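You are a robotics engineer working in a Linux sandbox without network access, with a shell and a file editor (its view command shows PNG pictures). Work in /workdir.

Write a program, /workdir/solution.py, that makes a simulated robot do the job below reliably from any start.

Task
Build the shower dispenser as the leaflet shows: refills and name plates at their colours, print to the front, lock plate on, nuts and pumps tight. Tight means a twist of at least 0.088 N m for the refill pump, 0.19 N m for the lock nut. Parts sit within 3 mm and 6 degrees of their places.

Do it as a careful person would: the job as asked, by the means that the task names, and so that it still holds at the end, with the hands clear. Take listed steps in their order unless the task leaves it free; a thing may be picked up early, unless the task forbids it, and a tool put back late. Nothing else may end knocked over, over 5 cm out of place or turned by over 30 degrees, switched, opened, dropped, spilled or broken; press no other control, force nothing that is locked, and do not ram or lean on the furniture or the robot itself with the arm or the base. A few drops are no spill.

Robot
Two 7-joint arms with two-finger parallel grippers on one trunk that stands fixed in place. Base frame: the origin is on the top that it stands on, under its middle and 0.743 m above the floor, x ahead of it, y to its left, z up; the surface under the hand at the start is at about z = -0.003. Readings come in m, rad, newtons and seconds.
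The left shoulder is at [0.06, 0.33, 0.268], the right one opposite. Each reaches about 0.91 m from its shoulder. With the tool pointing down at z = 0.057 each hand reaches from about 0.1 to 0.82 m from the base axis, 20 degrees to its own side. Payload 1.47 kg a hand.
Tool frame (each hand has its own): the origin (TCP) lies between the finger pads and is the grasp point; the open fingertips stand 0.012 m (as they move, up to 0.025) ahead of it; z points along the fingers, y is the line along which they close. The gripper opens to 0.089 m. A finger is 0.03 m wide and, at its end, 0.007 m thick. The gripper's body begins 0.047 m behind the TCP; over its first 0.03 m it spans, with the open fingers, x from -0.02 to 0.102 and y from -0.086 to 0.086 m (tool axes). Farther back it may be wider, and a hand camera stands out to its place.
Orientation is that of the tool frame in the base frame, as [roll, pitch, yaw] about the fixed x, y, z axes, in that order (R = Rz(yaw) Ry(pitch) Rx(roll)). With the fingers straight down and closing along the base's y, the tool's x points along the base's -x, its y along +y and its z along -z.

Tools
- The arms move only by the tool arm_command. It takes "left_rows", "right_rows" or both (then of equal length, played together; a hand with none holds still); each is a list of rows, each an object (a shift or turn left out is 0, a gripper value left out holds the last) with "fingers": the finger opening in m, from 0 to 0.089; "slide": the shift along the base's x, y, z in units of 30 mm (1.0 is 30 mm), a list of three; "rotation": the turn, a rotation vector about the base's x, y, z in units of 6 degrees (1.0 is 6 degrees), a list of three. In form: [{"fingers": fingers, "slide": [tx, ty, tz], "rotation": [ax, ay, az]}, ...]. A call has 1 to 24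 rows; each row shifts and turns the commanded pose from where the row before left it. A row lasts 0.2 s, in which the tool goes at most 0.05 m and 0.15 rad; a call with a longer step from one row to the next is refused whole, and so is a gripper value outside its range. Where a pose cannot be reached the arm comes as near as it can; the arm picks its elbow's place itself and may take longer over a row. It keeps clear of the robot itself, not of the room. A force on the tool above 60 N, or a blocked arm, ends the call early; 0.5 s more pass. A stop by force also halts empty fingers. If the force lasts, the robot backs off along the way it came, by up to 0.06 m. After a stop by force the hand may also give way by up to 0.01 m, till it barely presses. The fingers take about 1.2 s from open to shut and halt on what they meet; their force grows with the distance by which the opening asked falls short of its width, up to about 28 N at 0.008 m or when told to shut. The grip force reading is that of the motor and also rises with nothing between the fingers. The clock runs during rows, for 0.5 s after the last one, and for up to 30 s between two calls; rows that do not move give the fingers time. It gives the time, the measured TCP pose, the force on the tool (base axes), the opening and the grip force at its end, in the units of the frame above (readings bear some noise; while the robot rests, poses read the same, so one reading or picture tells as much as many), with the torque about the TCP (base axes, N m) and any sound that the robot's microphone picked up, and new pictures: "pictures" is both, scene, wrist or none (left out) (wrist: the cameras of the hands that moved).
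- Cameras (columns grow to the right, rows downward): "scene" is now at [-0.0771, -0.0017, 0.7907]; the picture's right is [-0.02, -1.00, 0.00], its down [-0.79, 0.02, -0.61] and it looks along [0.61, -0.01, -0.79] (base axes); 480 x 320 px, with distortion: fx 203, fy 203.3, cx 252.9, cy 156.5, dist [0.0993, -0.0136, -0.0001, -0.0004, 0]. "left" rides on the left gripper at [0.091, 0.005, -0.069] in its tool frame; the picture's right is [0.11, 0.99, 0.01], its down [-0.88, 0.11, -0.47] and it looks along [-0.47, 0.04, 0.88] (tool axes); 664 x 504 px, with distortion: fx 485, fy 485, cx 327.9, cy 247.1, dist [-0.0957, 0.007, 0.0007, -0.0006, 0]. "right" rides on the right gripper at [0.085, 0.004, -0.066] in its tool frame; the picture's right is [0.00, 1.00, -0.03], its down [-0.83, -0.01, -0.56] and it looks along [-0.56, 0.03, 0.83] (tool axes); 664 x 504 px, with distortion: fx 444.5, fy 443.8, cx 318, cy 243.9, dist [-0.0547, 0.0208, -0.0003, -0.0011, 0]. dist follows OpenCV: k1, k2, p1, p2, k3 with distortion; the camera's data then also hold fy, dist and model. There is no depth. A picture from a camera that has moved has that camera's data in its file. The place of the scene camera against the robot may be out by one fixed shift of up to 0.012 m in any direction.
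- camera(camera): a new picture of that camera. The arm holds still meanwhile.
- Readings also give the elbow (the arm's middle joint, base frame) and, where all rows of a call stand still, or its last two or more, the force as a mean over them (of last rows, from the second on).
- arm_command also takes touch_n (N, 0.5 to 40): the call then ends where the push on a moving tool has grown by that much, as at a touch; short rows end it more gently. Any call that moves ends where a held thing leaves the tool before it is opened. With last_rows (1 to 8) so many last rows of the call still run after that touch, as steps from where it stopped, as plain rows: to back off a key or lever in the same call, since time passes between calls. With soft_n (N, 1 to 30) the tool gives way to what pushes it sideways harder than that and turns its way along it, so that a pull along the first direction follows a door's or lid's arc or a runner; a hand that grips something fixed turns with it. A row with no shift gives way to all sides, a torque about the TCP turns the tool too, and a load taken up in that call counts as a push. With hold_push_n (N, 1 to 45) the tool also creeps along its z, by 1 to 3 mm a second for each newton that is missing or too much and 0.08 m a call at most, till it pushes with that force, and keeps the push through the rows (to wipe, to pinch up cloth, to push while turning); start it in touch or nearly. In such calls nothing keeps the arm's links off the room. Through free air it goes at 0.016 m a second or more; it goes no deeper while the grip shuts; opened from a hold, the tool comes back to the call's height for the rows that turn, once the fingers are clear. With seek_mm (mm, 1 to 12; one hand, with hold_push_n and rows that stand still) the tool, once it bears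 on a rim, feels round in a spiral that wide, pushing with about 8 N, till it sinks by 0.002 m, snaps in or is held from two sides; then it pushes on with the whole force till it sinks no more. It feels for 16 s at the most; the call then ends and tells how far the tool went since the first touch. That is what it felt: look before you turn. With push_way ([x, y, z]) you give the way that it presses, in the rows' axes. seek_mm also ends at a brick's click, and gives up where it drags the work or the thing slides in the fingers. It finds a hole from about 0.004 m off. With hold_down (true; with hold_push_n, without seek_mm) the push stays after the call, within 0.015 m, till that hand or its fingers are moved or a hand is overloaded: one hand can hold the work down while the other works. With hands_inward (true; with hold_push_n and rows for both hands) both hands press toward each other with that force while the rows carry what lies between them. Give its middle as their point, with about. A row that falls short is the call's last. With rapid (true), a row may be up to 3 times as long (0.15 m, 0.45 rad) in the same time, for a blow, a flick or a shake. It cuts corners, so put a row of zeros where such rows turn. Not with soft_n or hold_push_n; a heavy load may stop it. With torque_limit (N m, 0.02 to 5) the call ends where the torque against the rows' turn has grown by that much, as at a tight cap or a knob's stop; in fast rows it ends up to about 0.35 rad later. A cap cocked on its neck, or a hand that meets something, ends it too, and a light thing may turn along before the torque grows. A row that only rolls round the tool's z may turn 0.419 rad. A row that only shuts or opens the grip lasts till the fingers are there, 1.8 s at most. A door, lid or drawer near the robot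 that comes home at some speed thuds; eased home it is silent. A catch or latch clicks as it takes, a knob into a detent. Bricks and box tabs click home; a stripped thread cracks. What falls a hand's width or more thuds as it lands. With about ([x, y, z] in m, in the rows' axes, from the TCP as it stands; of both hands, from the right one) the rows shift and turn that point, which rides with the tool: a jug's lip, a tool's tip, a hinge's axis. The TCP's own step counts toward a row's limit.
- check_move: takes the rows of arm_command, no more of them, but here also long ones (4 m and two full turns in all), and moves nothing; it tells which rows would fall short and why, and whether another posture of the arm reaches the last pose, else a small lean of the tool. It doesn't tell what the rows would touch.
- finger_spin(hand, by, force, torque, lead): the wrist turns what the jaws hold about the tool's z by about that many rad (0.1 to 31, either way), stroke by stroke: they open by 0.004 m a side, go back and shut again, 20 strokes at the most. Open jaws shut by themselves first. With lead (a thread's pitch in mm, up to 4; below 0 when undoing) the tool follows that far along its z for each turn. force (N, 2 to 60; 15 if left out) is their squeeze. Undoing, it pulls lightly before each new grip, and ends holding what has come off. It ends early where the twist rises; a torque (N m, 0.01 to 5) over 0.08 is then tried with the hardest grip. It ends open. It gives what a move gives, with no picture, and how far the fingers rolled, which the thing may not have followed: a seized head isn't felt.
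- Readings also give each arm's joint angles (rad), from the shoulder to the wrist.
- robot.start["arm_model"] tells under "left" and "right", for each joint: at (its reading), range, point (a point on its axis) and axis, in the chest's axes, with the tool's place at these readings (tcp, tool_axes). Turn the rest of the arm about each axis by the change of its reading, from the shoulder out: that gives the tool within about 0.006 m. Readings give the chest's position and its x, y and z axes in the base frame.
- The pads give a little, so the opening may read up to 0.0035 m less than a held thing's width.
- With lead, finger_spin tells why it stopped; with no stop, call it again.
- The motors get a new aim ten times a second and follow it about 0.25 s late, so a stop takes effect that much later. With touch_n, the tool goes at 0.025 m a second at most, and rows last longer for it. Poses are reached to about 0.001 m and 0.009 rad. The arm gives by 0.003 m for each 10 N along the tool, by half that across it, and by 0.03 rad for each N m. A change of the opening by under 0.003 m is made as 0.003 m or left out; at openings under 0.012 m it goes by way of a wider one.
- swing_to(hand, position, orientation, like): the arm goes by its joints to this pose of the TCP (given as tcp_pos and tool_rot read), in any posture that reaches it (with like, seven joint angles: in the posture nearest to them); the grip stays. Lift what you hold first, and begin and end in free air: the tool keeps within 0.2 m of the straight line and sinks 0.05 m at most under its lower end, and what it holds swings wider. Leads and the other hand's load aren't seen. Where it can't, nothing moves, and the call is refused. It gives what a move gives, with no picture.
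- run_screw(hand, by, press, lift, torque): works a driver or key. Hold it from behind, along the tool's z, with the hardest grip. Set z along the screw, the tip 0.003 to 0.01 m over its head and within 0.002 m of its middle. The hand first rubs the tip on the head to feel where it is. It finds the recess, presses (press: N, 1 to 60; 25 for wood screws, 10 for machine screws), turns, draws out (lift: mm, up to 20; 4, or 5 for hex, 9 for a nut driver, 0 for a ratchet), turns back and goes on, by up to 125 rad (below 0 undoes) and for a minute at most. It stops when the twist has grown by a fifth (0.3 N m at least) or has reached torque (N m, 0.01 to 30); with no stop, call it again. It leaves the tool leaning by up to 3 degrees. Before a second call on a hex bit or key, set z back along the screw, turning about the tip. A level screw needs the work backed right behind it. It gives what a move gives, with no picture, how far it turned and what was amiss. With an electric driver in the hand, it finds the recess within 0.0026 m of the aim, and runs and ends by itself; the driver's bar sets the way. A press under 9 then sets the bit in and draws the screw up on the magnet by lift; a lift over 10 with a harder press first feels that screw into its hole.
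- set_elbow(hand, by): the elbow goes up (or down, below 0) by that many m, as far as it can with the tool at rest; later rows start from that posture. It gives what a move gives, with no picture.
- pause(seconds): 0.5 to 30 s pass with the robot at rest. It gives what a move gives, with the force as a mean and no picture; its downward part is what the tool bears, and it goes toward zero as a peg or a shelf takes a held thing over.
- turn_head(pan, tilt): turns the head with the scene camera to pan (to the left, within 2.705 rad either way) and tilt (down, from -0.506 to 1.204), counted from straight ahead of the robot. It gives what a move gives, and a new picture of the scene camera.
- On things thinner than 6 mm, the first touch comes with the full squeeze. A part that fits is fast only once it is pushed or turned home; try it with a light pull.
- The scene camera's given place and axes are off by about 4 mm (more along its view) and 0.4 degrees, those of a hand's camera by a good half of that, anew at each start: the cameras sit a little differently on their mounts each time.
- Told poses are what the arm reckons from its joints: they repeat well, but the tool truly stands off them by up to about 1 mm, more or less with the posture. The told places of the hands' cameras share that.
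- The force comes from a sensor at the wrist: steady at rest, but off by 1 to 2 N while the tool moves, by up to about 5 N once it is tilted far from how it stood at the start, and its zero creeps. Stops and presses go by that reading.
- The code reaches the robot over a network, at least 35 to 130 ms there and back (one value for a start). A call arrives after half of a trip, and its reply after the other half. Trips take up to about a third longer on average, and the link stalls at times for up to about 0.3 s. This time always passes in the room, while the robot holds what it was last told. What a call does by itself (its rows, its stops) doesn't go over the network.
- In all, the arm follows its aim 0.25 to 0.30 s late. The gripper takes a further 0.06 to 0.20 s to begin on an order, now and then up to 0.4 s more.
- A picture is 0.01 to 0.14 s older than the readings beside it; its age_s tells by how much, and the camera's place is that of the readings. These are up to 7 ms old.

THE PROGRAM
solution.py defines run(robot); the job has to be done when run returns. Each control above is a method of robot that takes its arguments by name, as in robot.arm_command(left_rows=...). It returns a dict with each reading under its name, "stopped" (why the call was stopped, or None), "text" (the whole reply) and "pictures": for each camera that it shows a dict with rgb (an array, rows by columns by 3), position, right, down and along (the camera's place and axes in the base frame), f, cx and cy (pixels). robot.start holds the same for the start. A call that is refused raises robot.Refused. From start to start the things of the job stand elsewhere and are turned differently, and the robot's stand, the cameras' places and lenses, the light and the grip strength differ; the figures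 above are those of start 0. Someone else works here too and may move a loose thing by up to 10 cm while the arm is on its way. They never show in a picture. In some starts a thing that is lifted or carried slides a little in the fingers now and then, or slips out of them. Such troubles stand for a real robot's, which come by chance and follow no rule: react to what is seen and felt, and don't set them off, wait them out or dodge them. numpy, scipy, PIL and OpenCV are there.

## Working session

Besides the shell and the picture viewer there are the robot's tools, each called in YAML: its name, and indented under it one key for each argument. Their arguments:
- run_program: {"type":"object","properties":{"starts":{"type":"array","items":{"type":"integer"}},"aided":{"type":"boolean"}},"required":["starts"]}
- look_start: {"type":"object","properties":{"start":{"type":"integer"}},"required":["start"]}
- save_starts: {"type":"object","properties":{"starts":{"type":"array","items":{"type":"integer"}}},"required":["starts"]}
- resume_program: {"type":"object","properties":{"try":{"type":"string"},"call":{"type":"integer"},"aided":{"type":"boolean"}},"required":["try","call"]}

Start 0 reads:
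clock: 0.0
left_tcp_pos: [0.3662, 0.1377, 0.3331]
left_tool_rot: [3.142, -0.002, -3.14]
left_force: [0.0, 0.0, 0.0]
left_ft_torque: [0.0, 0.0, 0.0]
left_width: 0.0888
left_gripper_force: 0.1
left_joint angles: [0.77, -0.403, -0.168, 2.128, -0.065, 1.414, -2.515]
left_elbow: [0.0181, 0.3831, 0.558]
right_tcp_pos: [0.4099, -0.2146, 0.3232]
right_tool_rot: [-3.141, 0.0, 3.142]
right_force: [0.0, 0.0, 0.0]
right_ft_torque: [0.0, 0.0, 0.0]
right_width: 0.0888
right_gripper_force: 0.0
right_joint angles: [1.552, -0.714, -0.878, 2.105, -0.529, 1.548, -2.314]
right_elbow: [0.0971, -0.4969, 0.5108]
chest position: [0.0, -0.0, 0.2681]
chest axes: [[1.0, -0.0001, 0.0], [0.0001, 1.0, 0.0], [0.0, 0.0, 1.0]]
head pan, tilt: [-0.021, 0.913]
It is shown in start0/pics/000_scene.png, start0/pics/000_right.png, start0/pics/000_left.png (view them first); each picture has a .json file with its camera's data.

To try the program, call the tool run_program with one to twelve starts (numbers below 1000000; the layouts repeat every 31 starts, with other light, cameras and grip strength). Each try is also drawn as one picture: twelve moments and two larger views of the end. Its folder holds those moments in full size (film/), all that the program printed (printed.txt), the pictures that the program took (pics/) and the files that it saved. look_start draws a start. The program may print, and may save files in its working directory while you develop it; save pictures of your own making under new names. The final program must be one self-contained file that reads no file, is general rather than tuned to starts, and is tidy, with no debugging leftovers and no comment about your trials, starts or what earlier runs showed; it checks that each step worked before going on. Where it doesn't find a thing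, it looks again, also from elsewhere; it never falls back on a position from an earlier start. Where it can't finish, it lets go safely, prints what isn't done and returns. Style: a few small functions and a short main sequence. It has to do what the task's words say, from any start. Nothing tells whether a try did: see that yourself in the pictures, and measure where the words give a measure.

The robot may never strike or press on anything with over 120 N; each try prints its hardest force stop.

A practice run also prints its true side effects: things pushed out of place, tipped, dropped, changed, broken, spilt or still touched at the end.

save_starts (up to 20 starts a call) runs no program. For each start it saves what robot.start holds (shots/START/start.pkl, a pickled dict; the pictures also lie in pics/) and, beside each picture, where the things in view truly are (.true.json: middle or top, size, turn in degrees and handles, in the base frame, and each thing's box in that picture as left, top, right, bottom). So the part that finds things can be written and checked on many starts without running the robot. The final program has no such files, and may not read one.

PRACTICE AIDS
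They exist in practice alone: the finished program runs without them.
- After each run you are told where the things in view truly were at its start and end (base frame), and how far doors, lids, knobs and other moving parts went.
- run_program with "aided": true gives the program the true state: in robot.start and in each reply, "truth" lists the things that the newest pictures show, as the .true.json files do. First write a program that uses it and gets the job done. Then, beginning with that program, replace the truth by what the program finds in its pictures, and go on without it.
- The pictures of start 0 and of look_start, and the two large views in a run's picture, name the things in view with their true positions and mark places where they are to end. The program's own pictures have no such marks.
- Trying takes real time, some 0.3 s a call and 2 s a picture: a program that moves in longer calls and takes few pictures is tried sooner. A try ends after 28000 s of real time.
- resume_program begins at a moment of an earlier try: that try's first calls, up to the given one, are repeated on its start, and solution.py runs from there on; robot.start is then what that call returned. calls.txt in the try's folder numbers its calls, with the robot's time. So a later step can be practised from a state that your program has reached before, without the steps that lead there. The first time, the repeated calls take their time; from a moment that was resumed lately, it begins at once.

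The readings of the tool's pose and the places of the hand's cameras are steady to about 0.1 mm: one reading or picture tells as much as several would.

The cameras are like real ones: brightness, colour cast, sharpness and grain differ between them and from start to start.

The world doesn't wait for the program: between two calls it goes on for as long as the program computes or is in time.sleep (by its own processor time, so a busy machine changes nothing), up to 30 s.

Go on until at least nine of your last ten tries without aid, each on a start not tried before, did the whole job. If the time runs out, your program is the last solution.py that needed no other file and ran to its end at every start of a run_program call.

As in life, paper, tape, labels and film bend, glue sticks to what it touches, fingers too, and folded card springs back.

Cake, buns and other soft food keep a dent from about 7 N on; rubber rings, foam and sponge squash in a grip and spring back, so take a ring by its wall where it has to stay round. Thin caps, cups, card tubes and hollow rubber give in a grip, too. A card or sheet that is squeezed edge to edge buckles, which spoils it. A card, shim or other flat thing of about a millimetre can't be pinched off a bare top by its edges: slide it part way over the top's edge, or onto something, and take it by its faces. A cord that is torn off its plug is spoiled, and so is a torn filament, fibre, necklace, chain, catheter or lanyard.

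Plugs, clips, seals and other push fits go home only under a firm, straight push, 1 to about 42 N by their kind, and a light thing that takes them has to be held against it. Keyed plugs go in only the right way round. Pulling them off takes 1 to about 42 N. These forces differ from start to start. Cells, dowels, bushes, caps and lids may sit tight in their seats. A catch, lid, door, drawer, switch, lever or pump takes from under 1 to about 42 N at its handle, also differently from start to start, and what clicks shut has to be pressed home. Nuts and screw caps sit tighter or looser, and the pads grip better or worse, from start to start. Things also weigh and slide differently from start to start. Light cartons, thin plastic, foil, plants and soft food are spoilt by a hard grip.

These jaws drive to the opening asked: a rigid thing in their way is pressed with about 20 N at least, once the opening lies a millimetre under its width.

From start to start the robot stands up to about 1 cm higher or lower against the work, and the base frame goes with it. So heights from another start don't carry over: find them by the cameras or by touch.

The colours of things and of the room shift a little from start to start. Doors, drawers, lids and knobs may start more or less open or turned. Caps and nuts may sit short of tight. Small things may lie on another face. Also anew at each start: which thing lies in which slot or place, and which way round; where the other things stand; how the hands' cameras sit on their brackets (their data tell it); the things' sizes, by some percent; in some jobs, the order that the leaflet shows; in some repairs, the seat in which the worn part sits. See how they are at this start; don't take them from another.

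```bash
cd /workdir; ls -laR . | head -50; for f in start0/pics/*.json; do echo $f; cat $f; echo; done; nproc; free -g; python3 -V
```

```text
.:
total 16
drwxr-xr-x  4 agent agent 4096 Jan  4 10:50 .
drwxr-xr-x 22 root  root  4096 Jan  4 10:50 ..
drwxr-xr-x  2 agent agent 4096 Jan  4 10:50 pics
drwxr-xr-x  3 agent agent 4096 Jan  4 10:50 start0

./pics:
total 8
drwxr-xr-x 2 agent agent 4096 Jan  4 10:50 .
drwxr-xr-x 4 agent agent 4096 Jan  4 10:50 ..

./start0:
total 12
drwxr-xr-x 3 agent agent 4096 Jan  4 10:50 .
drwxr-xr-x 4 agent agent 4096 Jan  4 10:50 ..
drwxr-xr-x 2 agent agent 4096 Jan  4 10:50 pics

./start0/pics:
total 1084
drwxr-xr-x 2 agent agent   4096 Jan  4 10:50 .
drwxr-xr-x 3 agent agent   4096 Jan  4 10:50 ..
-rw-r--r-- 1 agent agent    274 Jan  1  1970 000_left.json
-rw-r--r-- 1 agent agent 389401 Jan  1  1970 000_left.png
-rw-r--r-- 1 agent agent    276 Jan  1  1970 000_right.json
-rw-r--r-- 1 agent agent 449163 Jan  1  1970 000_right.png
-rw-r--r-- 1 agent agent    280 Jan  1  1970 000_scene.json
-rw-r--r-- 1 agent agent 242193 Jan  1  1970 000_scene.png
start0/pics/000_left.json
{"position": [0.2757, 0.1433, 0.4021], "right": [-0.1138, 0.9935, -0.0141], "down": [0.8763, 0.107, 0.4696], "along": [0.468, 0.041, -0.8828], "f": 485.0, "cx": 327.9, "cy": 247.1, "fy": 485.0, "dist": [-0.0957, 0.007, 0.0007, -0.0006, 0], "model": "radial", "age_s": 0.039}
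start0/pics/000_right.json
{"position": [0.3249, -0.2088, 0.3886], "right": [-0.005, 0.9996, 0.0291], "down": [0.829, -0.0122, 0.5591], "along": [0.5592, 0.027, -0.8286], "f": 444.5, "cx": 318.0, "cy": 243.9, "fy": 443.8, "dist": [-0.0547, 0.0208, -0.0003, -0.0011, 0], "model": "radial", "age_s": 0.04}
start0/pics/000_scene.json
{"position": [-0.0771, -0.0017, 0.7907], "right": [-0.0203, -0.9998, 0.0], "down": [-0.7907, 0.0161, -0.612], "along": [0.6119, -0.0124, -0.7908], "f": 203.0, "cx": 252.9, "cy": 156.5, "fy": 203.3, "dist": [0.0993, -0.0136, -0.0001, -0.0004, 0], "model": "radial", "age_s": 0.028}
2
               total        used        free      shared  buff/cache   available
Mem:               3           0           3           0           0           3
Swap:              0           0           0
Python 3.13.15
```

View /workdir/start0/pics/000_scene.png

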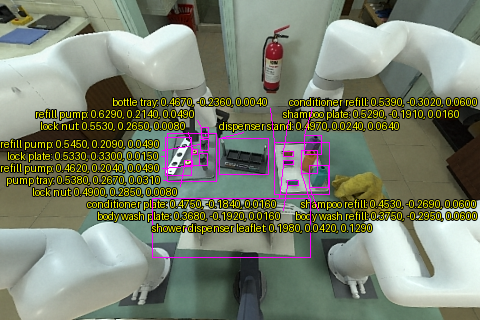

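View /workdir/start0/pics/000_right.png

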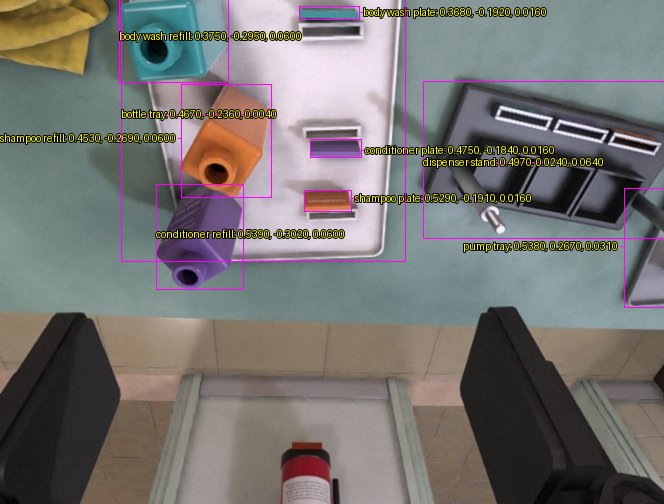

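View /workdir/start0/pics/000_left.png

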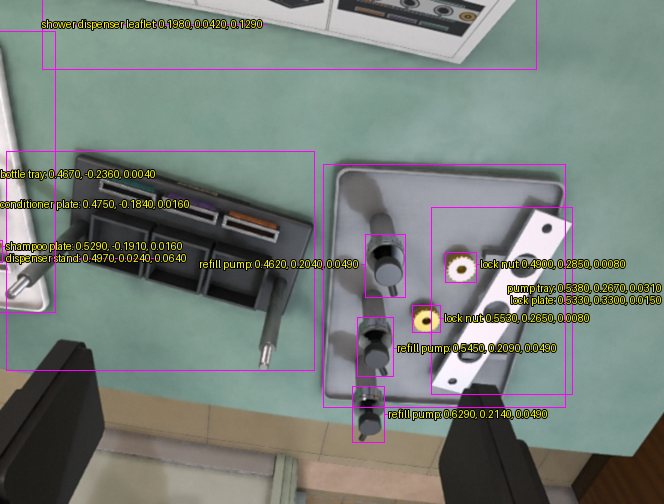

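save_starts:
  starts: [0,1,2,3,4,5,6,7,8,9,10,11,12,13,14,15,16,17,18,19]

```text
shots/0: start.pkl, pics/000_scene.true.json, pics/000_right.true.json, pics/000_left.true.json
shots/1: start.pkl, pics/000_scene.true.json, pics/000_right.true.json, pics/000_left.true.json
shots/2: start.pkl, pics/000_scene.true.json, pics/000_right.true.json, pics/000_left.true.json
shots/3: start.pkl, pics/000_scene.true.json, pics/000_right.true.json, pics/000_left.true.json
shots/4: start.pkl, pics/000_scene.true.json, pics/000_right.true.json, pics/000_left.true.json
shots/5: start.pkl, pics/000_scene.true.json, pics/000_right.true.json, pics/000_left.true.json
shots/6: start.pkl, pics/000_scene.true.json, pics/000_right.true.json, pics/000_left.true.json
shots/7: start.pkl, pics/000_scene.true.json, pics/000_right.true.json, pics/000_left.true.json
shots/8: start.pkl, pics/000_scene.true.json, pics/000_right.true.json, pics/000_left.true.json
shots/9: start.pkl, pics/000_scene.true.json, pics/000_right.true.json, pics/000_left.true.json
shots/10: start.pkl, pics/000_scene.true.json, pics/000_right.true.json, pics/000_left.true.json
shots/11: start.pkl, pics/000_scene.true.json, pics/000_right.true.json, pics/000_left.true.json
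shots/12: start.pkl, pics/000_scene.true.json, pics/000_right.true.json, pics/000_left.true.json
shots/13: start.pkl, pics/000_scene.true.json, pics/000_right.true.json, pics/000_left.true.json
shots/14: start.pkl, pics/000_scene.true.json, pics/000_right.true.json, pics/000_left.true.json
shots/15: start.pkl, pics/000_scene.true.json, pics/000_right.true.json, pics/000_left.true.json
shots/16: start.pkl, pics/000_scene.true.json, pics/000_right.true.json, pics/000_left.true.json
shots/17: start.pkl, pics/000_scene.true.json, pics/000_right.true.json, pics/000_left.true.json
shots/18: start.pkl, pics/000_scene.true.json, pics/000_right.true.json, pics/000_left.true.json
shots/19: start.pkl, pics/000_scene.true.json, pics/000_right.true.json, pics/000_left.true.json
```

look_start:
  start: 1

```text
clock: 0.0
left_tcp_pos: [0.4185, 0.1973, 0.2847]
left_tool_rot: [-3.141, 0.0, 3.14]
left_force: [0.0, 0.0, 0.0]
left_ft_torque: [0.0, 0.0, 0.0]
left_width: 0.0888
left_gripper_force: 0.1
left_joint angles: [1.255, -0.468, -0.749, 2.194, -0.325, 1.316, -2.496]
left_elbow: [0.064, 0.4341, 0.547]
right_tcp_pos: [0.4328, -0.162, 0.2661]
right_tool_rot: [3.14, 0.0, -3.14]
right_force: [0.0, 0.0, 0.0]
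right_ft_torque: [0.0, 0.0, 0.0]
right_width: 0.0888
right_gripper_force: 0.1
right_joint angles: [1.164, -0.293, -0.665, 2.164, -0.19, 1.216, -2.559]
right_elbow: [0.072, -0.3841, 0.5597]
chest position: [0.0001, 0.0, 0.268]
chest axes: [[1.0, -0.0001, 0.0], [0.0001, 1.0, 0.0], [0.0, 0.0, 1.0]]
head pan, tilt: [-0.056, 0.923]
pictures: runs/002_start1/pics/000_scene.png, runs/002_start1/pics/000_right.png, runs/002_start1/pics/000_left.png
```

```bash
cd /workdir; ls shots/0/pics; cat shots/0/pics/000_scene.true.json; echo; python3 -c "
import pickle
d=pickle.load(open('shots/0/start.pkl','rb'))
for k,v in d.items():
    if k=='pictures':
        for c,p in v.items(): print(c,{a:(b if a!='rgb' else (b.shape,b.dtype)) for a,b in p.items()})
    else: print(k,repr(v))
"; pip list 2>/dev/null
```

```text
000_left.json
000_left.png
000_left.true.json
000_right.json
000_right.png
000_right.true.json
000_scene.json
000_scene.png
000_scene.true.json
{"time_s": 0.0, "things": [{"name": "dispenser stand", "centre": [0.497, 0.024, 0.064], "size": [0.222, 0.108, 0.134], "yaw": -102.0, "tilt": 0, "foot_top_z": [-0.003, 0.13], "box": [219, 138, 268, 174]}, {"name": "shampoo refill", "centre": [0.453, -0.269, 0.06], "size": [0.045, 0.045, 0.118], "yaw": 56.0, "tilt": 0, "foot_top_z": [0.001, 0.118], "box": [301, 150, 317, 173]}, {"name": "shampoo plate", "centre": [0.529, -0.191, 0.016], "size": [0.043, 0.005, 0.031], "yaw": -89.0, "tilt": 0, "foot_top_z": [0.001, 0.032], "box": [283, 151, 293, 156]}, {"name": "conditioner refill", "centre": [0.539, -0.302, 0.06], "size": [0.045, 0.045, 0.118], "yaw": -58.0, "tilt": 0, "foot_top_z": [0.001, 0.118], "box": [304, 135, 321, 154]}, {"name": "conditioner plate", "centre": [0.475, -0.184, 0.016], "size": [0.043, 0.005, 0.031], "yaw": 89.0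, "tilt": 0, "foot_top_z": [0.001, 0.032], "box": [283, 160, 293, 164]}, {"name": "body wash refill", "centre": [0.375, -0.295, 0.06], "size": [0.045, 0.045, 0.118], "yaw": 3.0, "tilt": 0, "foot_top_z": [0.001, 0.118], "box": [309, 165, 328, 187]}, {"name": "body wash plate", "centre": [0.368, -0.192, 0.016], "size": [0.043, 0.005, 0.031], "yaw": -91.0, "tilt": 0, "foot_top_z": [0.001, 0.032], "box": [287, 180, 298, 185]}, {"name": "lock plate", "centre": [0.533, 0.33, 0.015], "size": [0.22, 0.039, 0.005], "yaw": -13.0, "tilt": 0, "foot_top_z": [0.012, 0.017], "box": [165, 137, 191, 175]}, {"name": "lock nut", "centre": [0.553, 0.265, 0.008], "size": [0.027, 0.027, 0.015], "yaw": 67.0, "tilt": 0, "foot_top_z": [0.001, 0.015], "box": [192, 149, 197, 154]}, {"name": "lock nut", "centre": [0.49, 0.285, 0.008], "size": [0.027, 0.027, 0.015], "yaw": 121.0, "tilt": 0, "foot_top_z": [0.001, 0.015], "box": [184, 160, 192, 165]}, {"name": "refill pump", "centre": [0.629, 0.214, 0.049], "size": [0.03, 0.037, 0.089], "yaw": 78.0, "tilt": 0, "foot_top_z": [0.004, 0.094], "box": [201, 127, 208, 137]}, {"name": "refill pump", "centre": [0.545, 0.209, 0.049], "size": [0.03, 0.037, 0.089], "yaw": 118.0, "tilt": 0, "foot_top_z": [0.004, 0.094], "box": [200, 139, 208, 150]}, {"name": "refill pump", "centre": [0.462, 0.204, 0.049], "size": [0.03, 0.037, 0.089], "yaw": 112.0, "tilt": 0, "foot_top_z": [0.004, 0.094], "box": [199, 153, 207, 165]}, {"name": "shower dispenser leaflet", "centre": [0.198, 0.042, 0.129], "size": [0.42, 0.193, 0.265], "yaw": 85.0, "tilt": 0, "foot_top_z": [-0.003, 0.262], "box": [152, 198, 310, 257]}, {"name": "bottle tray", "centre": [0.467, -0.236, 0.004], "size": [0.206, 0.275, 0.014], "yaw": 92.0, "tilt": 0, "foot_top_z": [-0.003, 0.01], "box": [274, 142, 329,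 194]}, {"name": "pump tray", "centre": [0.538, 0.267, 0.031], "size": [0.206, 0.275, 0.069], "yaw": 93.0, "tilt": 0, "foot_top_z": [-0.003, 0.065], "box": [167, 133, 216, 181]}]}
stopped None
text 'clock: 0.0\nleft_tcp_pos: [0.3662, 0.1377, 0.3331]\nleft_tool_rot: [3.142, -0.002, -3.14]\nleft_force: [0.0, 0.0, 0.0]\nleft_ft_torque: [0.0, 0.0, 0.0]\nleft_width: 0.0888\nleft_gripper_force: 0.1\nleft_joint angles: [0.77, -0.403, -0.168, 2.128, -0.065, 1.414, -2.515]\nleft_elbow: [0.0181, 0.3831, 0.558]\nright_tcp_pos: [0.4099, -0.2146, 0.3232]\nright_tool_rot: [-3.141, 0.0, 3.142]\nright_force: [0.0, 0.0, 0.0]\nright_ft_torque: [0.0, 0.0, 0.0]\nright_width: 0.0888\nright_gripper_force: 0.0\nright_joint angles: [1.552, -0.714, -0.878, 2.105, -0.529, 1.548, -2.314]\nright_elbow: [0.0971, -0.4969, 0.5108]\nchest position: [0.0, -0.0, 0.2681]\nchest axes: [[1.0, -0.0001, 0.0], [0.0001, 1.0, 0.0], [0.0, 0.0, 1.0]]\nhead pan, tilt: [-0.021, 0.913]'
clock 0.0
left_tcp_pos [0.3662, 0.1377, 0.3331]
left_tool_rot [3.142, -0.002, -3.14]
left_force [0.0, 0.0, 0.0]
left_ft_torque [0.0, 0.0, 0.0]
left_width 0.0888
left_gripper_force 0.1
left_joint angles [0.77, -0.403, -0.168, 2.128, -0.065, 1.414, -2.515]
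left_elbow [0.0181, 0.3831, 0.558]
right_tcp_pos [0.4099, -0.2146, 0.3232]
right_tool_rot [-3.141, 0.0, 3.142]
right_force [0.0, 0.0, 0.0]
right_ft_torque [0.0, 0.0, 0.0]
right_width 0.0888
right_gripper_force 0.0
right_joint angles [1.552, -0.714, -0.878, 2.105, -0.529, 1.548, -2.314]
right_elbow [0.0971, -0.4969, 0.5108]
chest position [0.0, -0.0, 0.2681]
chest axes [[1.0, -0.0001, 0.0], [0.0001, 1.0, 0.0], [0.0, 0.0, 1.0]]
head pan, tilt [-0.021, 0.913]
scene {'position': array([-0.0771, -0.0017,  0.7907]), 'right': array([-0.0203, -0.9998,  0.    ]), 'down': array([-0.7907,  0.0161, -0.612 ]), 'along': array([ 0.6119, -0.0124, -0.7908]), 'f': 203.0, 'cx': 252.9, 'cy': 156.5, 'fy': 203.3, 'dist': array([ 0.0993, -0.0136, -0.0001, -0.0004,  0.    ]), 'model': 'radial', 'age_s': 0.028, 'rgb': ((320, 480, 3), dtype('uint8'))}
right {'position': array([ 0.3249, -0.2088,  0.3886]), 'right': array([-0.005 ,  0.9996,  0.0291]), 'down': array([ 0.829 , -0.0122,  0.5591]), 'along': array([ 0.5592,  0.027 , -0.8286]), 'f': 444.5, 'cx': 318.0, 'cy': 243.9, 'fy': 443.8, 'dist': array([-0.0547,  0.0208, -0.0003, -0.0011,  0.    ]), 'model': 'radial', 'age_s': 0.04, 'rgb': ((504, 664, 3), dtype('uint8'))}
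left {'position': array([0.2757, 0.1433, 0.4021]), 'right': array([-0.1138,  0.9935, -0.0141]), 'down': array([0.8763, 0.107 , 0.4696]), 'along': array([ 0.468 ,  0.041 , -0.8828]), 'f': 485.0, 'cx': 327.9, 'cy': 247.1, 'fy': 485.0, 'dist': array([-0.0957,  0.007 ,  0.0007, -0.0006,  0.    ]), 'model': 'radial', 'age_s': 0.039, 'rgb': ((504, 664, 3), dtype('uint8'))}
arm_model {'left': {'at': [0.76934, -0.40247, -0.16825, 2.12721, -0.06528, 1.41354, -2.5145], 'range': [[-3.05433, 3.05433], [-2.02458, 2.05949], [-3.05433, 3.05433], [-0.05236, 3.15905], [-3.05433, 3.05433], [-1.65806, 3.10669], [-3.05433, 3.05433]], 'point': [[0.06, 0.33, 0.0], [0.06, 0.33, 0.0], [-0.0225, 0.4098, 0.2696], [0.0179, 0.383, 0.2899], [0.3051, 0.1822, 0.3122], [0.3051, 0.1822, 0.3122], [0.3666, 0.1378, 0.2151]], 'axis': [[0.0, 0.0, -1.0], [0.6956, 0.7184, 0.0], [0.2814, -0.2725, -0.9201], [0.5752, 0.8154, -0.0656], [-0.8009, 0.5776, 0.1579], [0.5848, 0.8112, -0.0012], [0.0018, 0.0003, 1.0]], 'slides': [False, False, False, False, False, False, False], 'tcp': [0.3663, 0.1377, 0.0653], 'tool_axes': [[-1.0, -0.0025, 0.0018], [-0.0025, 1.0, -0.0003], [-0.0018, -0.0003, -1.0]]}, 'right': {'at': [1.55177, -0.71419, -0.87703, 2.10434, -0.52814, 1.54741, -2.31378], 'range': [[-3.05433, 3.05433], [-2.02458, 2.05949], [-3.05433, 3.05433], [-0.05236, 3.15905], [-3.05433, 3.05433], [-1.65806, 3.10669], [-3.05433, 3.05433]], 'point': [[0.06, -0.33, 0.0], [0.06, -0.33, 0.0], [0.0563, -0.5219, 0.2214], [0.0972, -0.4973, 0.2434], [0.3586, -0.2703, 0.3022], [0.3586, -0.2703, 0.3022], [0.41, -0.2144, 0.2052]], 'axis': [[0.0, 0.0, 1.0], [-0.9998, 0.0191, 0.0], [-0.0125, -0.6549, 0.7556], [-0.6282, 0.593, 0.5036], [0.6761, 0.7364, -0.0237], [-0.7366, 0.6763, -0.0003], [-0.0001, -0.0005, -1.0]], 'slides': [False,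 False, False, False, False, False, False], 'tcp': [0.41, -0.2145, 0.0554], 'tool_axes': [[-1.0, -0.0001, 0.0001], [-0.0001, 1.0, -0.0005], [-0.0001, -0.0005, -1.0]]}}
```

save_starts:
  starts: [20,21,22,23,24,25,26,27,28,29,30]

```text
shots/20: start.pkl, pics/000_scene.true.json, pics/000_right.true.json, pics/000_left.true.json
shots/21: start.pkl, pics/000_scene.true.json, pics/000_right.true.json, pics/000_left.true.json
shots/22: start.pkl, pics/000_scene.true.json, pics/000_right.true.json, pics/000_left.true.json
shots/23: start.pkl, pics/000_scene.true.json, pics/000_right.true.json, pics/000_left.true.json
shots/24: start.pkl, pics/000_scene.true.json, pics/000_right.true.json, pics/000_left.true.json
shots/25: start.pkl, pics/000_scene.true.json, pics/000_right.true.json, pics/000_left.true.json
shots/26: start.pkl, pics/000_scene.true.json, pics/000_right.true.json, pics/000_left.true.json
shots/27: start.pkl, pics/000_scene.true.json, pics/000_right.true.json, pics/000_left.true.json
shots/28: start.pkl, pics/000_scene.true.json, pics/000_right.true.json, pics/000_left.true.json
shots/29: start.pkl, pics/000_scene.true.json, pics/000_right.true.json, pics/000_left.true.json
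shots/30: start.pkl, pics/000_scene.true.json, pics/000_right.true.json, pics/000_left.true.json
```

View /workdir/runs/002_start1/pics/000_left.png

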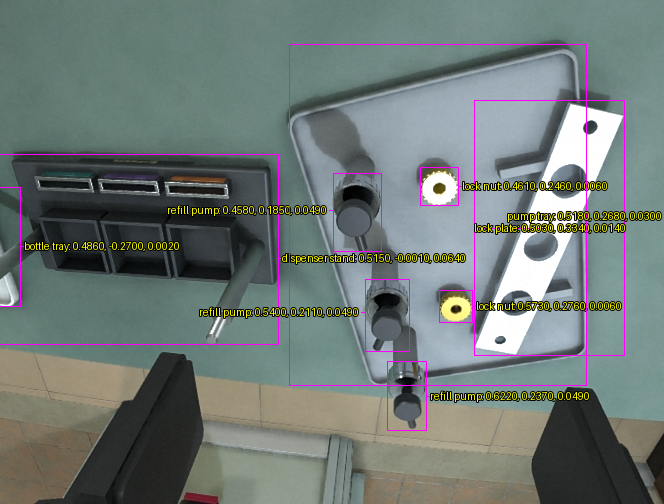

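```bash
cd /workdir; cat > stats.py <<'E'
import json,collections,pickle,numpy as np
T=collections.defaultdict(list)
for s in range(31):
    seen={}
    for c in ['scene','left','right']:
        for t in json.load(open(f'shots/{s}/pics/000_{c}.true.json'))['things']:
            seen[(t['name'],tuple(t['centre']))]=t
    for t in seen.values(): T[t['name']].append((s,t))
for n,l in T.items():
    print(n,len(l))
    a=np.array([t['centre']+t['size']+[t['yaw'],t['tilt']]+t['foot_top_z'] for s,t in l])
    print('  min',a.min(0).tolist());print('  max',a.max(0).tolist())
for n in ['dispenser stand','shower dispenser leaflet','bottle tray','pump tray','lock plate']:
    print(n)
    for s,t in T[n][:31]: print('  ',s,t['centre'],t['size'],t['yaw'],t['foot_top_z'])  if n in('dispenser stand','shower dispenser leaflet') else None
E
python3 stats.py
python3 -c "
from PIL import Image
ims=[Image.open(f'/workdir/shots/{s}/pics/000_scene.png').crop((120,90,380,280)).resize((520,380),Image.LANCZOS) for s in range(9)]
W=Image.new('RGB',(1560,1140))
for i,m in enumerate(ims): W.paste(m,(i%3*520,i//3*380))
W.save('/workdir/pics/m.png')"
```

```text
dispenser stand 31
  min [0.423, -0.127, 0.055, 0.21, 0.102, 0.126, -169.0, 0.0, -0.009, 0.118]
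  max [0.585, 0.091, 0.07, 0.236, 0.115, 0.142, 176.0, 0.0, 0.0, 0.141]
shampoo refill 31
  min [0.355, -0.39, 0.051, 0.043, 0.043, 0.111, -148.0, 0.0, -0.005, 0.107]
  max [0.656, -0.204, 0.066, 0.048, 0.048, 0.126, 179.0, 0.0, 0.004, 0.128]
shampoo plate 31
  min [0.365, -0.3, 0.01, 0.041, 0.005, 0.03, -105.0, 0.0, -0.005, 0.025]
  max [0.625, -0.107, 0.02, 0.046, 0.005, 0.033, 101.0, 0.0, 0.004, 0.037]
conditioner refill 31
  min [0.353, -0.424, 0.051, 0.043, 0.043, 0.111, -178.0, 0.0, -0.005, 0.107]
  max [0.628, -0.203, 0.066, 0.048, 0.048, 0.126, 165.0, 0.0, 0.004, 0.128]
conditioner plate 31
  min [0.351, -0.32, 0.01, 0.041, 0.005, 0.03, -111.0, 0.0, -0.005, 0.025]
  max [0.608, -0.103, 0.02, 0.046, 0.005, 0.033, 102.0, 0.0, 0.004, 0.037]
body wash refill 31
  min [0.375, -0.407, 0.051, 0.043, 0.043, 0.111, -170.0, 0.0, -0.005, 0.107]
  max [0.645, -0.183, 0.066, 0.048, 0.048, 0.126, 164.0, 0.0, 0.004, 0.128]
body wash plate 31
  min [0.368, -0.318, 0.01, 0.041, 0.005, 0.03, -104.0, 0.0, -0.005, 0.025]
  max [0.643, -0.103, 0.02, 0.046, 0.005, 0.033, 118.0, 0.0, 0.004, 0.037]
lock plate 31
  min [0.47, 0.241, 0.009, 0.208, 0.037, 0.005, -179.0, 0.0, 0.006, 0.011]
  max [0.583, 0.443, 0.019, 0.234, 0.042, 0.005, 179.0, 0.0, 0.016, 0.021]
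lock nut 62
  min [0.401, 0.173, 0.002, 0.025, 0.025, 0.014, -176.0, 0.0, -0.005, 0.009]
  max [0.615, 0.404, 0.012, 0.028, 0.028, 0.016, 171.0, 0.0, 0.004, 0.019]
refill pump 93
  min [0.38, 0.113, 0.041, 0.029, 0.035, 0.084, 17.0, 0.0, -0.006, 0.084]
  max [0.66, 0.343, 0.055, 0.032, 0.039, 0.095, 141.0, 2.0, 0.008, 0.102]
shower dispenser leaflet 31
  min [0.171, -0.061, 0.123, 0.42, 0.193, 0.265, 79.0, 0.0, -0.009, 0.256]
  max [0.242, 0.105, 0.132, 0.42, 0.193, 0.265, 106.0, 0.0, 0.0, 0.265]
bottle tray 31
  min [0.441, -0.36, -0.002, 0.195, 0.26, 0.013, 77.0, 0.0, -0.009, 0.004]
  max [0.549, -0.161, 0.007, 0.22, 0.293, 0.015, 100.0, 0.0, 0.0, 0.014]
pump tray 30
  min [0.463, 0.176, 0.024, 0.195, 0.26, 0.065, 60.0, 0.0, -0.009, 0.057]
  max [0.578, 0.376, 0.036, 0.22, 0.293, 0.073, 108.0, 0.0, 0.0, 0.072]
yellow t-shirt 1Traceback (most recent call last):
  File "/workdir/stats.py", line 11, in <module>
    a=np.array([t['centre']+t['size']+[t['yaw'],t['tilt']]+t['foot_top_z'] for s,t in l])
                            ~^^^^^^^^
KeyError: 'size'
```

View /workdir/pics/m.png

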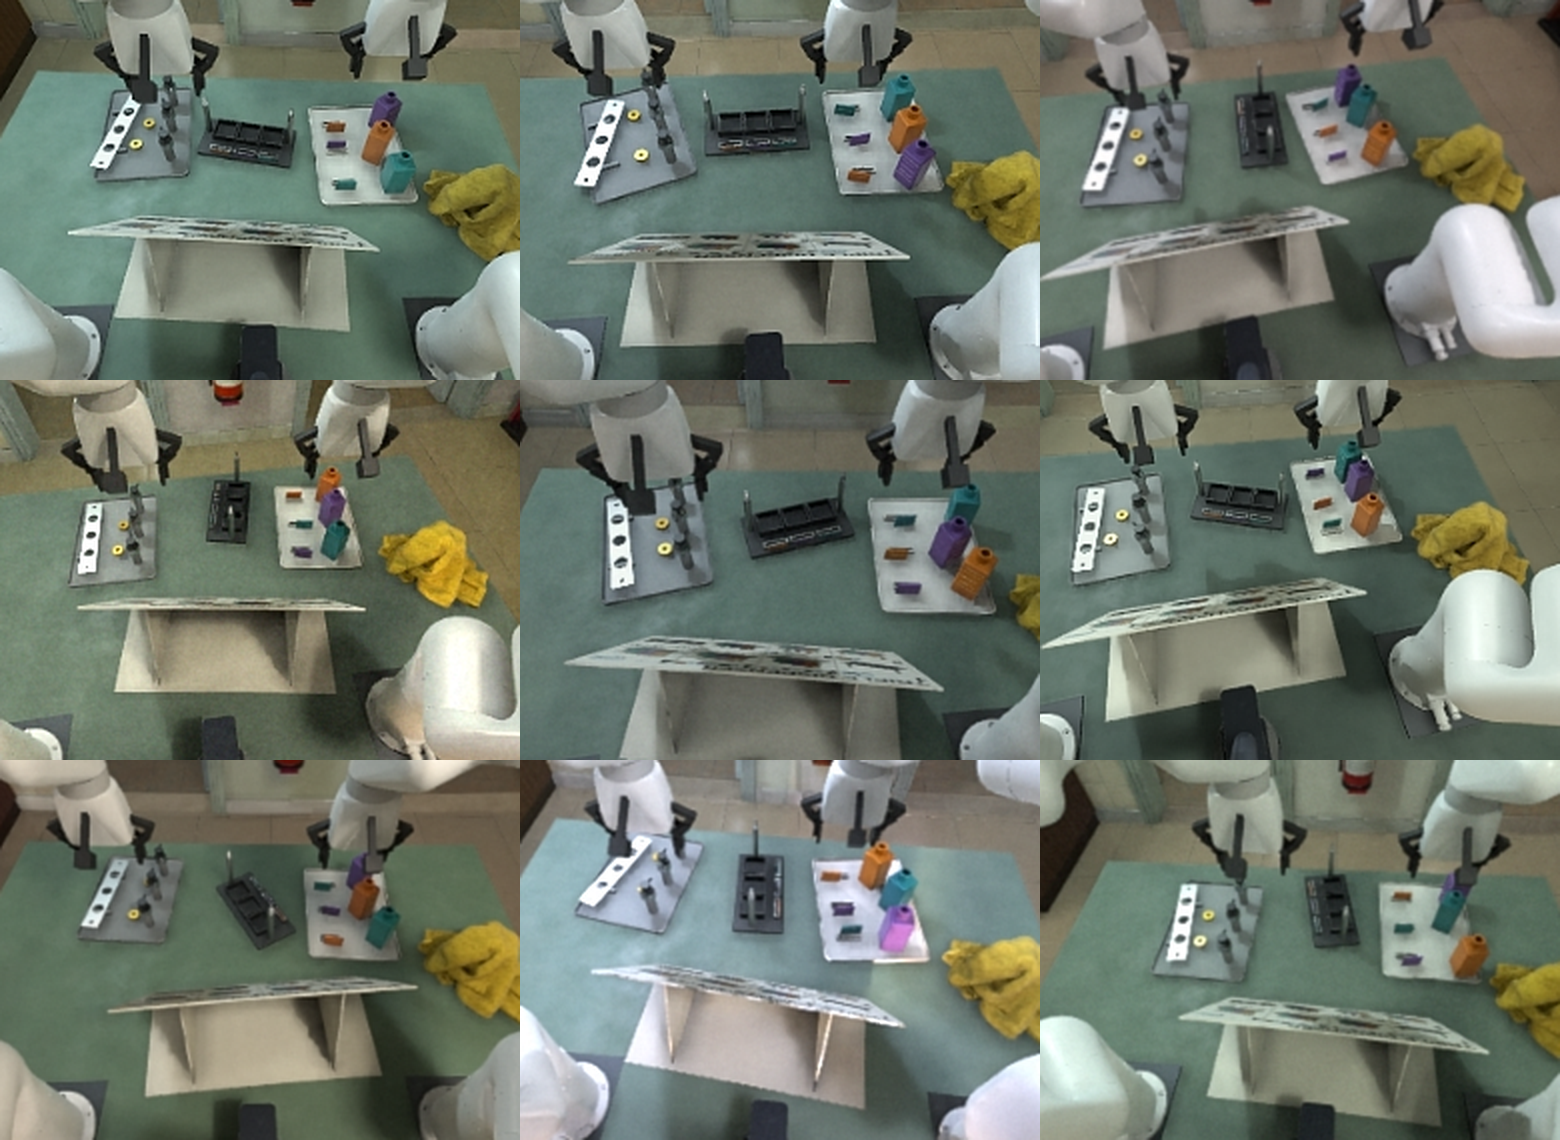

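```bash
cd /workdir; sed -i "s/    print(n,len(l))/    print(n,len(l))\n    if 'size' not in l[0][1]: print(l); continue/" stats.py; python3 stats.py | tail -75; python3 -c "
import numpy,scipy,cv2,PIL; print(numpy.__version__,scipy.__version__,cv2.__version__,PIL.__version__)"; python3 -c "import matplotlib" ; python3 -c "import torch"; which gcc g++
```

```text
bottle tray 31
  min [0.441, -0.36, -0.002, 0.195, 0.26, 0.013, 77.0, 0.0, -0.009, 0.004]
  max [0.549, -0.161, 0.007, 0.22, 0.293, 0.015, 100.0, 0.0, 0.0, 0.014]
pump tray 30
  min [0.463, 0.176, 0.024, 0.195, 0.26, 0.065, 60.0, 0.0, -0.009, 0.057]
  max [0.578, 0.376, 0.036, 0.22, 0.293, 0.073, 108.0, 0.0, 0.0, 0.072]
yellow t-shirt 1
[(15, {'name': 'yellow t-shirt', 'centre': [0.357, -0.433, 0.03], 'corners': [[0.457, -0.364, 0.002], [0.41, -0.333, 0.002], [0.239, -0.478, 0.006], [0.311, -0.531, 0.0]], 'top_z': 0.109, 'own_corners': [[0.354, -0.354, 0.0], [0.361, -0.426, 0.0], [0.258, -0.48, -0.001], [0.435, -0.379, -0.001]], 'lies_open': 0.2, 'neck': [0.333, -0.516, 0.003], 'box': [-10, -11, 142, 122]})]
dispenser stand
   0 [0.497, 0.024, 0.064] [0.222, 0.108, 0.134] -102.0 [-0.003, 0.13]
   1 [0.515, -0.001, 0.064] [0.229, 0.111, 0.138] -89.0 [-0.005, 0.132]
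   2 [0.522, -0.11, 0.064] [0.236, 0.115, 0.142] 176.0 [-0.007, 0.135]
   3 [0.582, -0.073, 0.062] [0.21, 0.102, 0.127] 169.0 [-0.001, 0.125]
   4 [0.532, -0.08, 0.065] [0.221, 0.107, 0.133] -81.0 [-0.001, 0.132]
   5 [0.488, -0.062, 0.058] [0.214, 0.104, 0.129] -110.0 [-0.006, 0.123]
   6 [0.515, 0.0, 0.062] [0.211, 0.103, 0.127] 30.0 [-0.001, 0.126]
   7 [0.538, 0.059, 0.07] [0.233, 0.113, 0.14] 3.0 [0.0, 0.14]
   8 [0.544, -0.003, 0.061] [0.227, 0.111, 0.137] -169.0 [-0.008, 0.129]
   9 [0.507, 0.045, 0.06] [0.215, 0.104, 0.129] 164.0 [-0.005, 0.124]
   10 [0.541, -0.001, 0.068] [0.236, 0.115, 0.142] 54.0 [-0.003, 0.139]
   11 [0.585, 0.028, 0.07] [0.236, 0.115, 0.142] 168.0 [-0.001, 0.141]
   12 [0.478, -0.11, 0.055] [0.211, 0.103, 0.127] -33.0 [-0.009, 0.118]
   13 [0.458, 0.091, 0.06] [0.231, 0.112, 0.139] 123.0 [-0.009, 0.13]
   14 [0.543, 0.017, 0.065] [0.236, 0.115, 0.142] -21.0 [-0.006, 0.137]
   15 [0.509, 0.035, 0.069] [0.236, 0.115, 0.142] 46.0 [-0.002, 0.141]
   16 [0.423, 0.03, 0.062] [0.21, 0.102, 0.126] 119.0 [-0.001, 0.125]
   17 [0.494, -0.009, 0.064] [0.236, 0.115, 0.142] -3.0 [-0.007, 0.135]
   18 [0.585, -0.094, 0.061] [0.21, 0.102, 0.127] 168.0 [-0.002, 0.125]
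   19 [0.525, 0.034, 0.06] [0.23, 0.112, 0.138] -133.0 [-0.009, 0.129]
   20 [0.502, 0.071, 0.063] [0.224, 0.109, 0.135] -86.0 [-0.004, 0.131]
   21 [0.572, -0.015, 0.057] [0.217, 0.105, 0.13] 104.0 [-0.008, 0.122]
   22 [0.484, -0.07, 0.057] [0.21, 0.102, 0.126] -11.0 [-0.006, 0.12]
   23 [0.552, -0.021, 0.066] [0.236, 0.115, 0.142] -145.0 [-0.004, 0.137]
   24 [0.473, 0.09, 0.064] [0.235, 0.115, 0.142] 102.0 [-0.006, 0.135]
   25 [0.436, -0.008, 0.063] [0.225, 0.109, 0.135] 7.0 [-0.005, 0.13]
   26 [0.578, -0.002, 0.068] [0.229, 0.111, 0.138] 161.0 [-0.001, 0.137]
   27 [0.513, 0.056, 0.068] [0.231, 0.112, 0.139] -29.0 [-0.001, 0.138]
   28 [0.497, -0.127, 0.057] [0.213, 0.103, 0.128] 51.0 [-0.007, 0.121]
   29 [0.522, -0.08, 0.06] [0.214, 0.104, 0.129] 149.0 [-0.004, 0.125]
   30 [0.561, -0.052, 0.066] [0.236, 0.115, 0.142] 16.0 [-0.005, 0.138]
shower dispenser leaflet
   0 [0.198, 0.042, 0.129] [0.42, 0.193, 0.265] 85.0 [-0.003, 0.262]
   1 [0.179, 0.022, 0.127] [0.42, 0.193, 0.265] 87.0 [-0.005, 0.26]
   2 [0.192, 0.032, 0.126] [0.42, 0.193, 0.265] 89.0 [-0.007, 0.258]
   3 [0.233, -0.028, 0.131] [0.42, 0.193, 0.265] 82.0 [-0.001, 0.264]
   4 [0.188, 0.012, 0.131] [0.42, 0.193, 0.265] 80.0 [-0.001, 0.264]
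   5 [0.183, 0.014, 0.127] [0.42, 0.193, 0.265] 89.0 [-0.006, 0.259]
   6 [0.222, -0.008, 0.131] [0.42, 0.193, 0.265] 94.0 [-0.001, 0.264]
   7 [0.213, 0.045, 0.132] [0.42, 0.193, 0.265] 86.0 [0.0, 0.265]
   8 [0.183, -0.009, 0.125] [0.42, 0.193, 0.265] 89.0 [-0.008, 0.258]
   9 [0.209, 0.026, 0.128] [0.42, 0.193, 0.265] 81.0 [-0.005, 0.26]
   10 [0.19, 0.072, 0.13] [0.42, 0.193, 0.265] 86.0 [-0.003, 0.262]
   11 [0.226, -0.061, 0.131] [0.42, 0.193, 0.265] 87.0 [-0.001, 0.264]
   12 [0.203, 0.037, 0.124] [0.42, 0.193, 0.265] 93.0 [-0.009, 0.257]
   13 [0.19, 0.013, 0.123] [0.42, 0.193, 0.265] 90.0 [-0.009, 0.256]
   14 [0.19, 0.006, 0.127] [0.42, 0.193, 0.265] 89.0 [-0.006, 0.26]
   15 [0.219, 0.021, 0.131] [0.42, 0.193, 0.265] 83.0 [-0.002, 0.264]
   16 [0.203, 0.059, 0.131] [0.42, 0.193, 0.265] 88.0 [-0.001, 0.264]
   17 [0.24, 0.074, 0.126] [0.42, 0.193, 0.265] 81.0 [-0.007, 0.258]
   18 [0.217, -0.004, 0.131] [0.42, 0.193, 0.265] 106.0 [-0.002, 0.263]
   19 [0.202, 0.006, 0.124] [0.42, 0.193, 0.265] 91.0 [-0.009, 0.256]
   20 [0.194, 0.064, 0.129] [0.42, 0.193, 0.265] 86.0 [-0.004, 0.261]
   21 [0.206, -0.03, 0.125] [0.42, 0.193, 0.265] 98.0 [-0.008, 0.257]
   22 [0.181, -0.044, 0.127] [0.42, 0.193, 0.265] 92.0 [-0.006, 0.259]
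   23 [0.21, -0.026, 0.128] [0.42, 0.193, 0.265] 97.0 [-0.004, 0.261]
   24 [0.171, 0.017, 0.126] [0.42, 0.193, 0.265] 84.0 [-0.006, 0.259]
   25 [0.189, 0.045, 0.128] [0.42, 0.193, 0.265] 79.0 [-0.005, 0.26]
   26 [0.242, 0.105, 0.132] [0.42, 0.193, 0.265] 84.0 [-0.001, 0.264]
   27 [0.2, 0.07, 0.132] [0.42, 0.193, 0.265] 86.0 [-0.001, 0.264]
   28 [0.218, -0.019, 0.125] [0.42, 0.193, 0.265] 80.0 [-0.007, 0.258]
   29 [0.204, -0.012, 0.128] [0.42, 0.193, 0.265] 92.0 [-0.004, 0.261]
   30 [0.217, 0.013, 0.128] [0.42, 0.193, 0.265] 81.0 [-0.005, 0.261]
bottle tray
pump tray
lock plate
2.3.5 1.16.1 4.12.0 12.3.0Traceback (most recent call last):
  File "<string>", line 1, in <module>
    import matplotlib
ModuleNotFoundError: No module named 'matplotlib'
Traceback (most recent call last):
  File "<string>", line 1, in <module>
    import torch
ModuleNotFoundError: No module named 'torch'
which: no gcc in (/usr/local/sbin:/usr/local/bin:/usr/sbin:/usr/bin:/sbin:/bin)
which: no g++ in (/usr/local/sbin:/usr/local/bin:/usr/sbin:/usr/bin:/sbin:/bin)
```

```bash
cd /workdir; mkdir -p dev; cat > dev/base0.py <<'E'
import numpy as np, pickle, cv2
from scipy.spatial.transform import Rotation as Rot
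def rz(a): return Rot.from_euler('z',a).as_matrix()
def ry(a): return Rot.from_euler('y',a).as_matrix()
def rx(a): return Rot.from_euler('x',a).as_matrix()
def down(yaw, pitch=0.0):
    # tool x points along yaw
    return rz(yaw)@ry(pitch)@np.diag([1.,-1,-1])
class Bot:
    def __init__(s,robot):
        s.r=robot; s.last=robot.start; s.n=0; s.log=[]
    def pose(s,h):
        return np.array(s.last[h+'_tcp_pos']), Rot.from_euler('xyz',s.last[h+'_tool_rot']).as_matrix()
    def move(s,h,p,R=None,fingers=None,step=0.04,**kw):
        p0,R0=s.pose(h)
        if R is None: R=R0
        d=np.array(p)-p0; w=Rot.from_matrix(R@R0.T).as_rotvec()
        n=int(max(1,np.ceil(np.linalg.norm(d)/step),np.ceil(np.linalg.norm(w)/0.14)))
        row={'slide':list(d/n/0.03),'rotation':list(np.degrees(w/n)/6)}
        if fingers is not None: row['fingers']=fingers
        while n>0:
            k=min(n,24); n-=k
            s.last=s.r.arm_command(**{h+'_rows':[row]*k},**kw)
            if s.last['stopped']: print('STOP',s.last['stopped']); break
        p1,R1=s.pose(h)
        print(h,'at',p1,'err',np.round((p1-p)*1000,1),np.round(np.degrees(Rot.from_matrix(R@R1.T).as_rotvec()),2),s.last[h+'_joint angles'],s.last['clock'])
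        return s.last
    def pic(s,h,tag=''):
        r=s.r.camera(camera=h)
        p=r['pictures'][h]
        s.log.append((tag,h,r))
        return p
    def save(s): pickle.dump(s.log,open('log.pkl','wb'))
E
cat dev/base0.py > solution.py; cat >> solution.py <<'E'
def run(robot):
    b=Bot(robot)
    T={}
    for t in robot.start['truth']: print(t)
    b.move('right',[0.42,-0.38,0.35])
    b.move('left',[0.5,0.2,0.35])
    print(b.last['text'])
    b.move('left',[0.5,0.2,0.35],down(np.radians(90)))
    b.move('left',[0.5,0.1,0.35],down(0))
    b.pic('left'); print(b.log[-1][2]['text'], b.log[-1][2].keys())
    b.move('left',[0.52,0.03,0.3],down(0,0.6))
    b.pic('left')
    for y in (0.13,-0.08):
      for z in (0.31,0.21):
        b.move('left',[0.42,y,z],down(0,0.7))
        b.pic('left')
    b.save()
E
```

```text
(no output)
```

run_program:
  starts: [0]
  aided: true

```text
start 0: the program ran to its end; ended at 14 s after 15 calls; force stops 0; side effects: none; picture: runs/004_start0/film.png
truly, at the start (base frame, m): dispenser stand middle [0.497, 0.024, 0.064], turned -102.0 degrees; shampoo refill middle [0.453, -0.269, 0.06], turned 56.0 degrees; shampoo plate middle [0.529, -0.191, 0.016], turned -89.0 degrees; conditioner refill middle [0.539, -0.302, 0.06], turned -58.0 degrees; conditioner plate middle [0.475, -0.184, 0.016], turned 89.0 degrees; body wash refill middle [0.375, -0.295, 0.06], turned 3.0 degrees; body wash plate middle [0.368, -0.192, 0.016], turned -91.0 degrees; lock plate middle [0.533, 0.33, 0.015], turned -13.0 degrees; lock nut middle [0.553, 0.265, 0.008], turned 67.0 degrees; lock nut middle [0.49, 0.285, 0.008], turned 121.0 degrees; refill pump middle [0.629, 0.214, 0.049], turned 78.0 degrees; refill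 pump middle [0.545, 0.209, 0.049], turned 118.0 degrees; refill pump middle [0.462, 0.204, 0.049], turned 112.0 degrees; shower dispenser leaflet middle [0.198, 0.042, 0.129], turned 85.0 degrees; bottle tray middle [0.467, -0.236, 0.004], turned 92.0 degrees; pump tray middle [0.538, 0.267, 0.031], turned 93.0 degrees
truly, at the end (base frame, m): dispenser stand middle [0.497, 0.024, 0.064], turned -102.0 degrees; shampoo refill middle [0.453, -0.269, 0.06], turned 56.0 degrees; shampoo plate middle [0.529, -0.191, 0.016], turned -89.0 degrees; conditioner refill middle [0.539, -0.302, 0.06], turned -58.0 degrees; conditioner plate middle [0.475, -0.184, 0.016], turned 89.0 degrees; body wash refill middle [0.375, -0.295, 0.06], turned 3.0 degrees; body wash plate middle [0.368, -0.192, 0.016], turned -91.0 degrees; lock plate middle [0.533, 0.33, 0.015], turned -13.0 degrees; lock nut middle [0.553, 0.265, 0.008], turned 67.0 degrees; lock nut middle [0.49, 0.285, 0.008], turned 121.0 degrees; refill pump middle [0.629, 0.214, 0.049], turned 78.0 degrees; refill pump middle [0.545, 0.209, 0.049], turned 118.0 degrees; refill pump middle [0.462, 0.204, 0.049], turned 112.0 degrees; yellow t-shirt middle [0.311, -0.46, 0.029], its own corners (two of the hem, then the upper outer ends) [[0.311, -0.381, -0.002], [0.315, -0.453, -0.002], [0.21, -0.503, -0.002], [0.391, -0.41, -0.002]], the middle of its top edge [0.284, -0.542, 0.002], 20% lying open; pump tray middle [0.538, 0.267, 0.031], turned 93.0 degrees; bottle tray middle [0.467, -0.236, 0.004], turned 92.0 degrees
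entre': [0.198, 0.042, 0.129], 'size': [0.42, 0.193, 0.265], 'yaw': 85.0, 'tilt': 0, 'foot_top_z': [-0.003, 0.262]}
{'name': 'bottle tray', 'centre': [0.467, -0.236, 0.004], 'size': [0.206, 0.275, 0.014], 'yaw': 92.0, 'tilt': 0, 'foot_top_z': [-0.003, 0.01]}
{'name': 'pump tray', 'centre': [0.538, 0.267, 0.031], 'size': [0.206, 0.275, 0.069], 'yaw': 93.0, 'tilt': 0, 'foot_top_z': [-0.003, 0.065]}
right at [ 0.4198 -0.3806  0.3503] err [-0.2 -0.6  0.3] [-0.24  0.    0.06] [1.333, -0.909, -0.89, 2.014, -0.672, 1.756, -2.604] 1.6
left at [0.4993 0.1997 0.3499] err [-0.7 -0.3 -0.1] [ 0.07  0.   -0.  ] [0.674, -0.072, -0.368, 1.766, -0.024, 1.443, -2.831] 3.9
clock: 3.9
left_tcp_pos: [0.4993, 0.1997, 0.3499]
left_tool_rot: [-3.14, -0.002, -3.14]
left_force: [0.3, 0.1, -0.4]
left_ft_torque: [-0.02, 0.05, 0.0]
left_width: 0.0888
left_gripper_force: 0.1
left_joint angles: [0.674, -0.072, -0.368, 1.766, -0.024, 1.443, -2.831]
left_elbow: [0.094, 0.327, 0.564]
right_tcp_pos: [0.4198, -0.3803, 0.3502]
right_tool_rot: [3.142, 0.0, -3.142]
right_force: [0.0, 0.1, -0.2]
right_ft_torque: [-0.01, 0.0, 0.0]
right_width: 0.0888
right_gripper_force: 0.2
right_joint angles: [1.333, -0.908, -0.89, 2.014, -0.674, 1.756, -2.604]
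right_elbow: [0.0501, -0.544, 0.474]
left joints allow a turn about the tool's z of: [0.175, -5.76]
chest position: [0.0, -0.0, 0.2681]
chest axes: [[1.0, 0.0, 0.0], [0.0, 1.0, 0.0], [0.0, 0.0, 1.0]]
head pan, tilt: [-0.021, 0.913]
left at [0.5    0.2001 0.3496] err [ 0.   0.1 -0.4] [  0.16  -0.18 -24.13] [2.733, -1.587, -0.578, 1.621, -1.517, 2.56, -3.058] 7.0
left at [0.5001 0.1996 0.3497] err [ 0.1 99.6 -0.3] [-6.0000e-02 -9.0000e-02 -1.1402e+02] [2.773, -1.607, -0.539, 1.618, -1.56, 2.604, -3.058] 8.6
taken dict_keys(['stopped', 'text', 'taken', 'truth', 'pictures'])
left at [0.5001 0.2001 0.3499] err [-19.9 170.1  49.9] [ -34.21   22.09 -110.01] [2.772, -1.606, -0.539, 1.618, -1.559, 2.604, -3.058] 9.6
left at [0.5011 0.2    0.3497] err [81.1 70.  39.7] [ -39.97   25.77 -108.65] [2.772, -1.604, -0.543, 1.614, -1.562, 2.602, -3.061] 10.6
left at [0.501  0.1999 0.3498] err [ 81.   69.9 139.8] [ -39.82   25.73 -108.57] [2.772, -1.604, -0.543, 1.614, -1.562, 2.602, -3.061] 11.6
left at [0.5    0.1996 0.3478] err [ 80.  279.6  37.8] [ -39.95   24.97 -108.41] [2.745, -1.597, -0.567, 1.616, -1.524, 2.573, -3.056] 12.7
left at [0.5001 0.1985 0.3466] err [ 80.1 278.5 136.6] [ -39.85   25.   -107.89] [2.766, -1.611, -0.548, 1.618, -1.546, 2.592, -3.061] 13.7
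```

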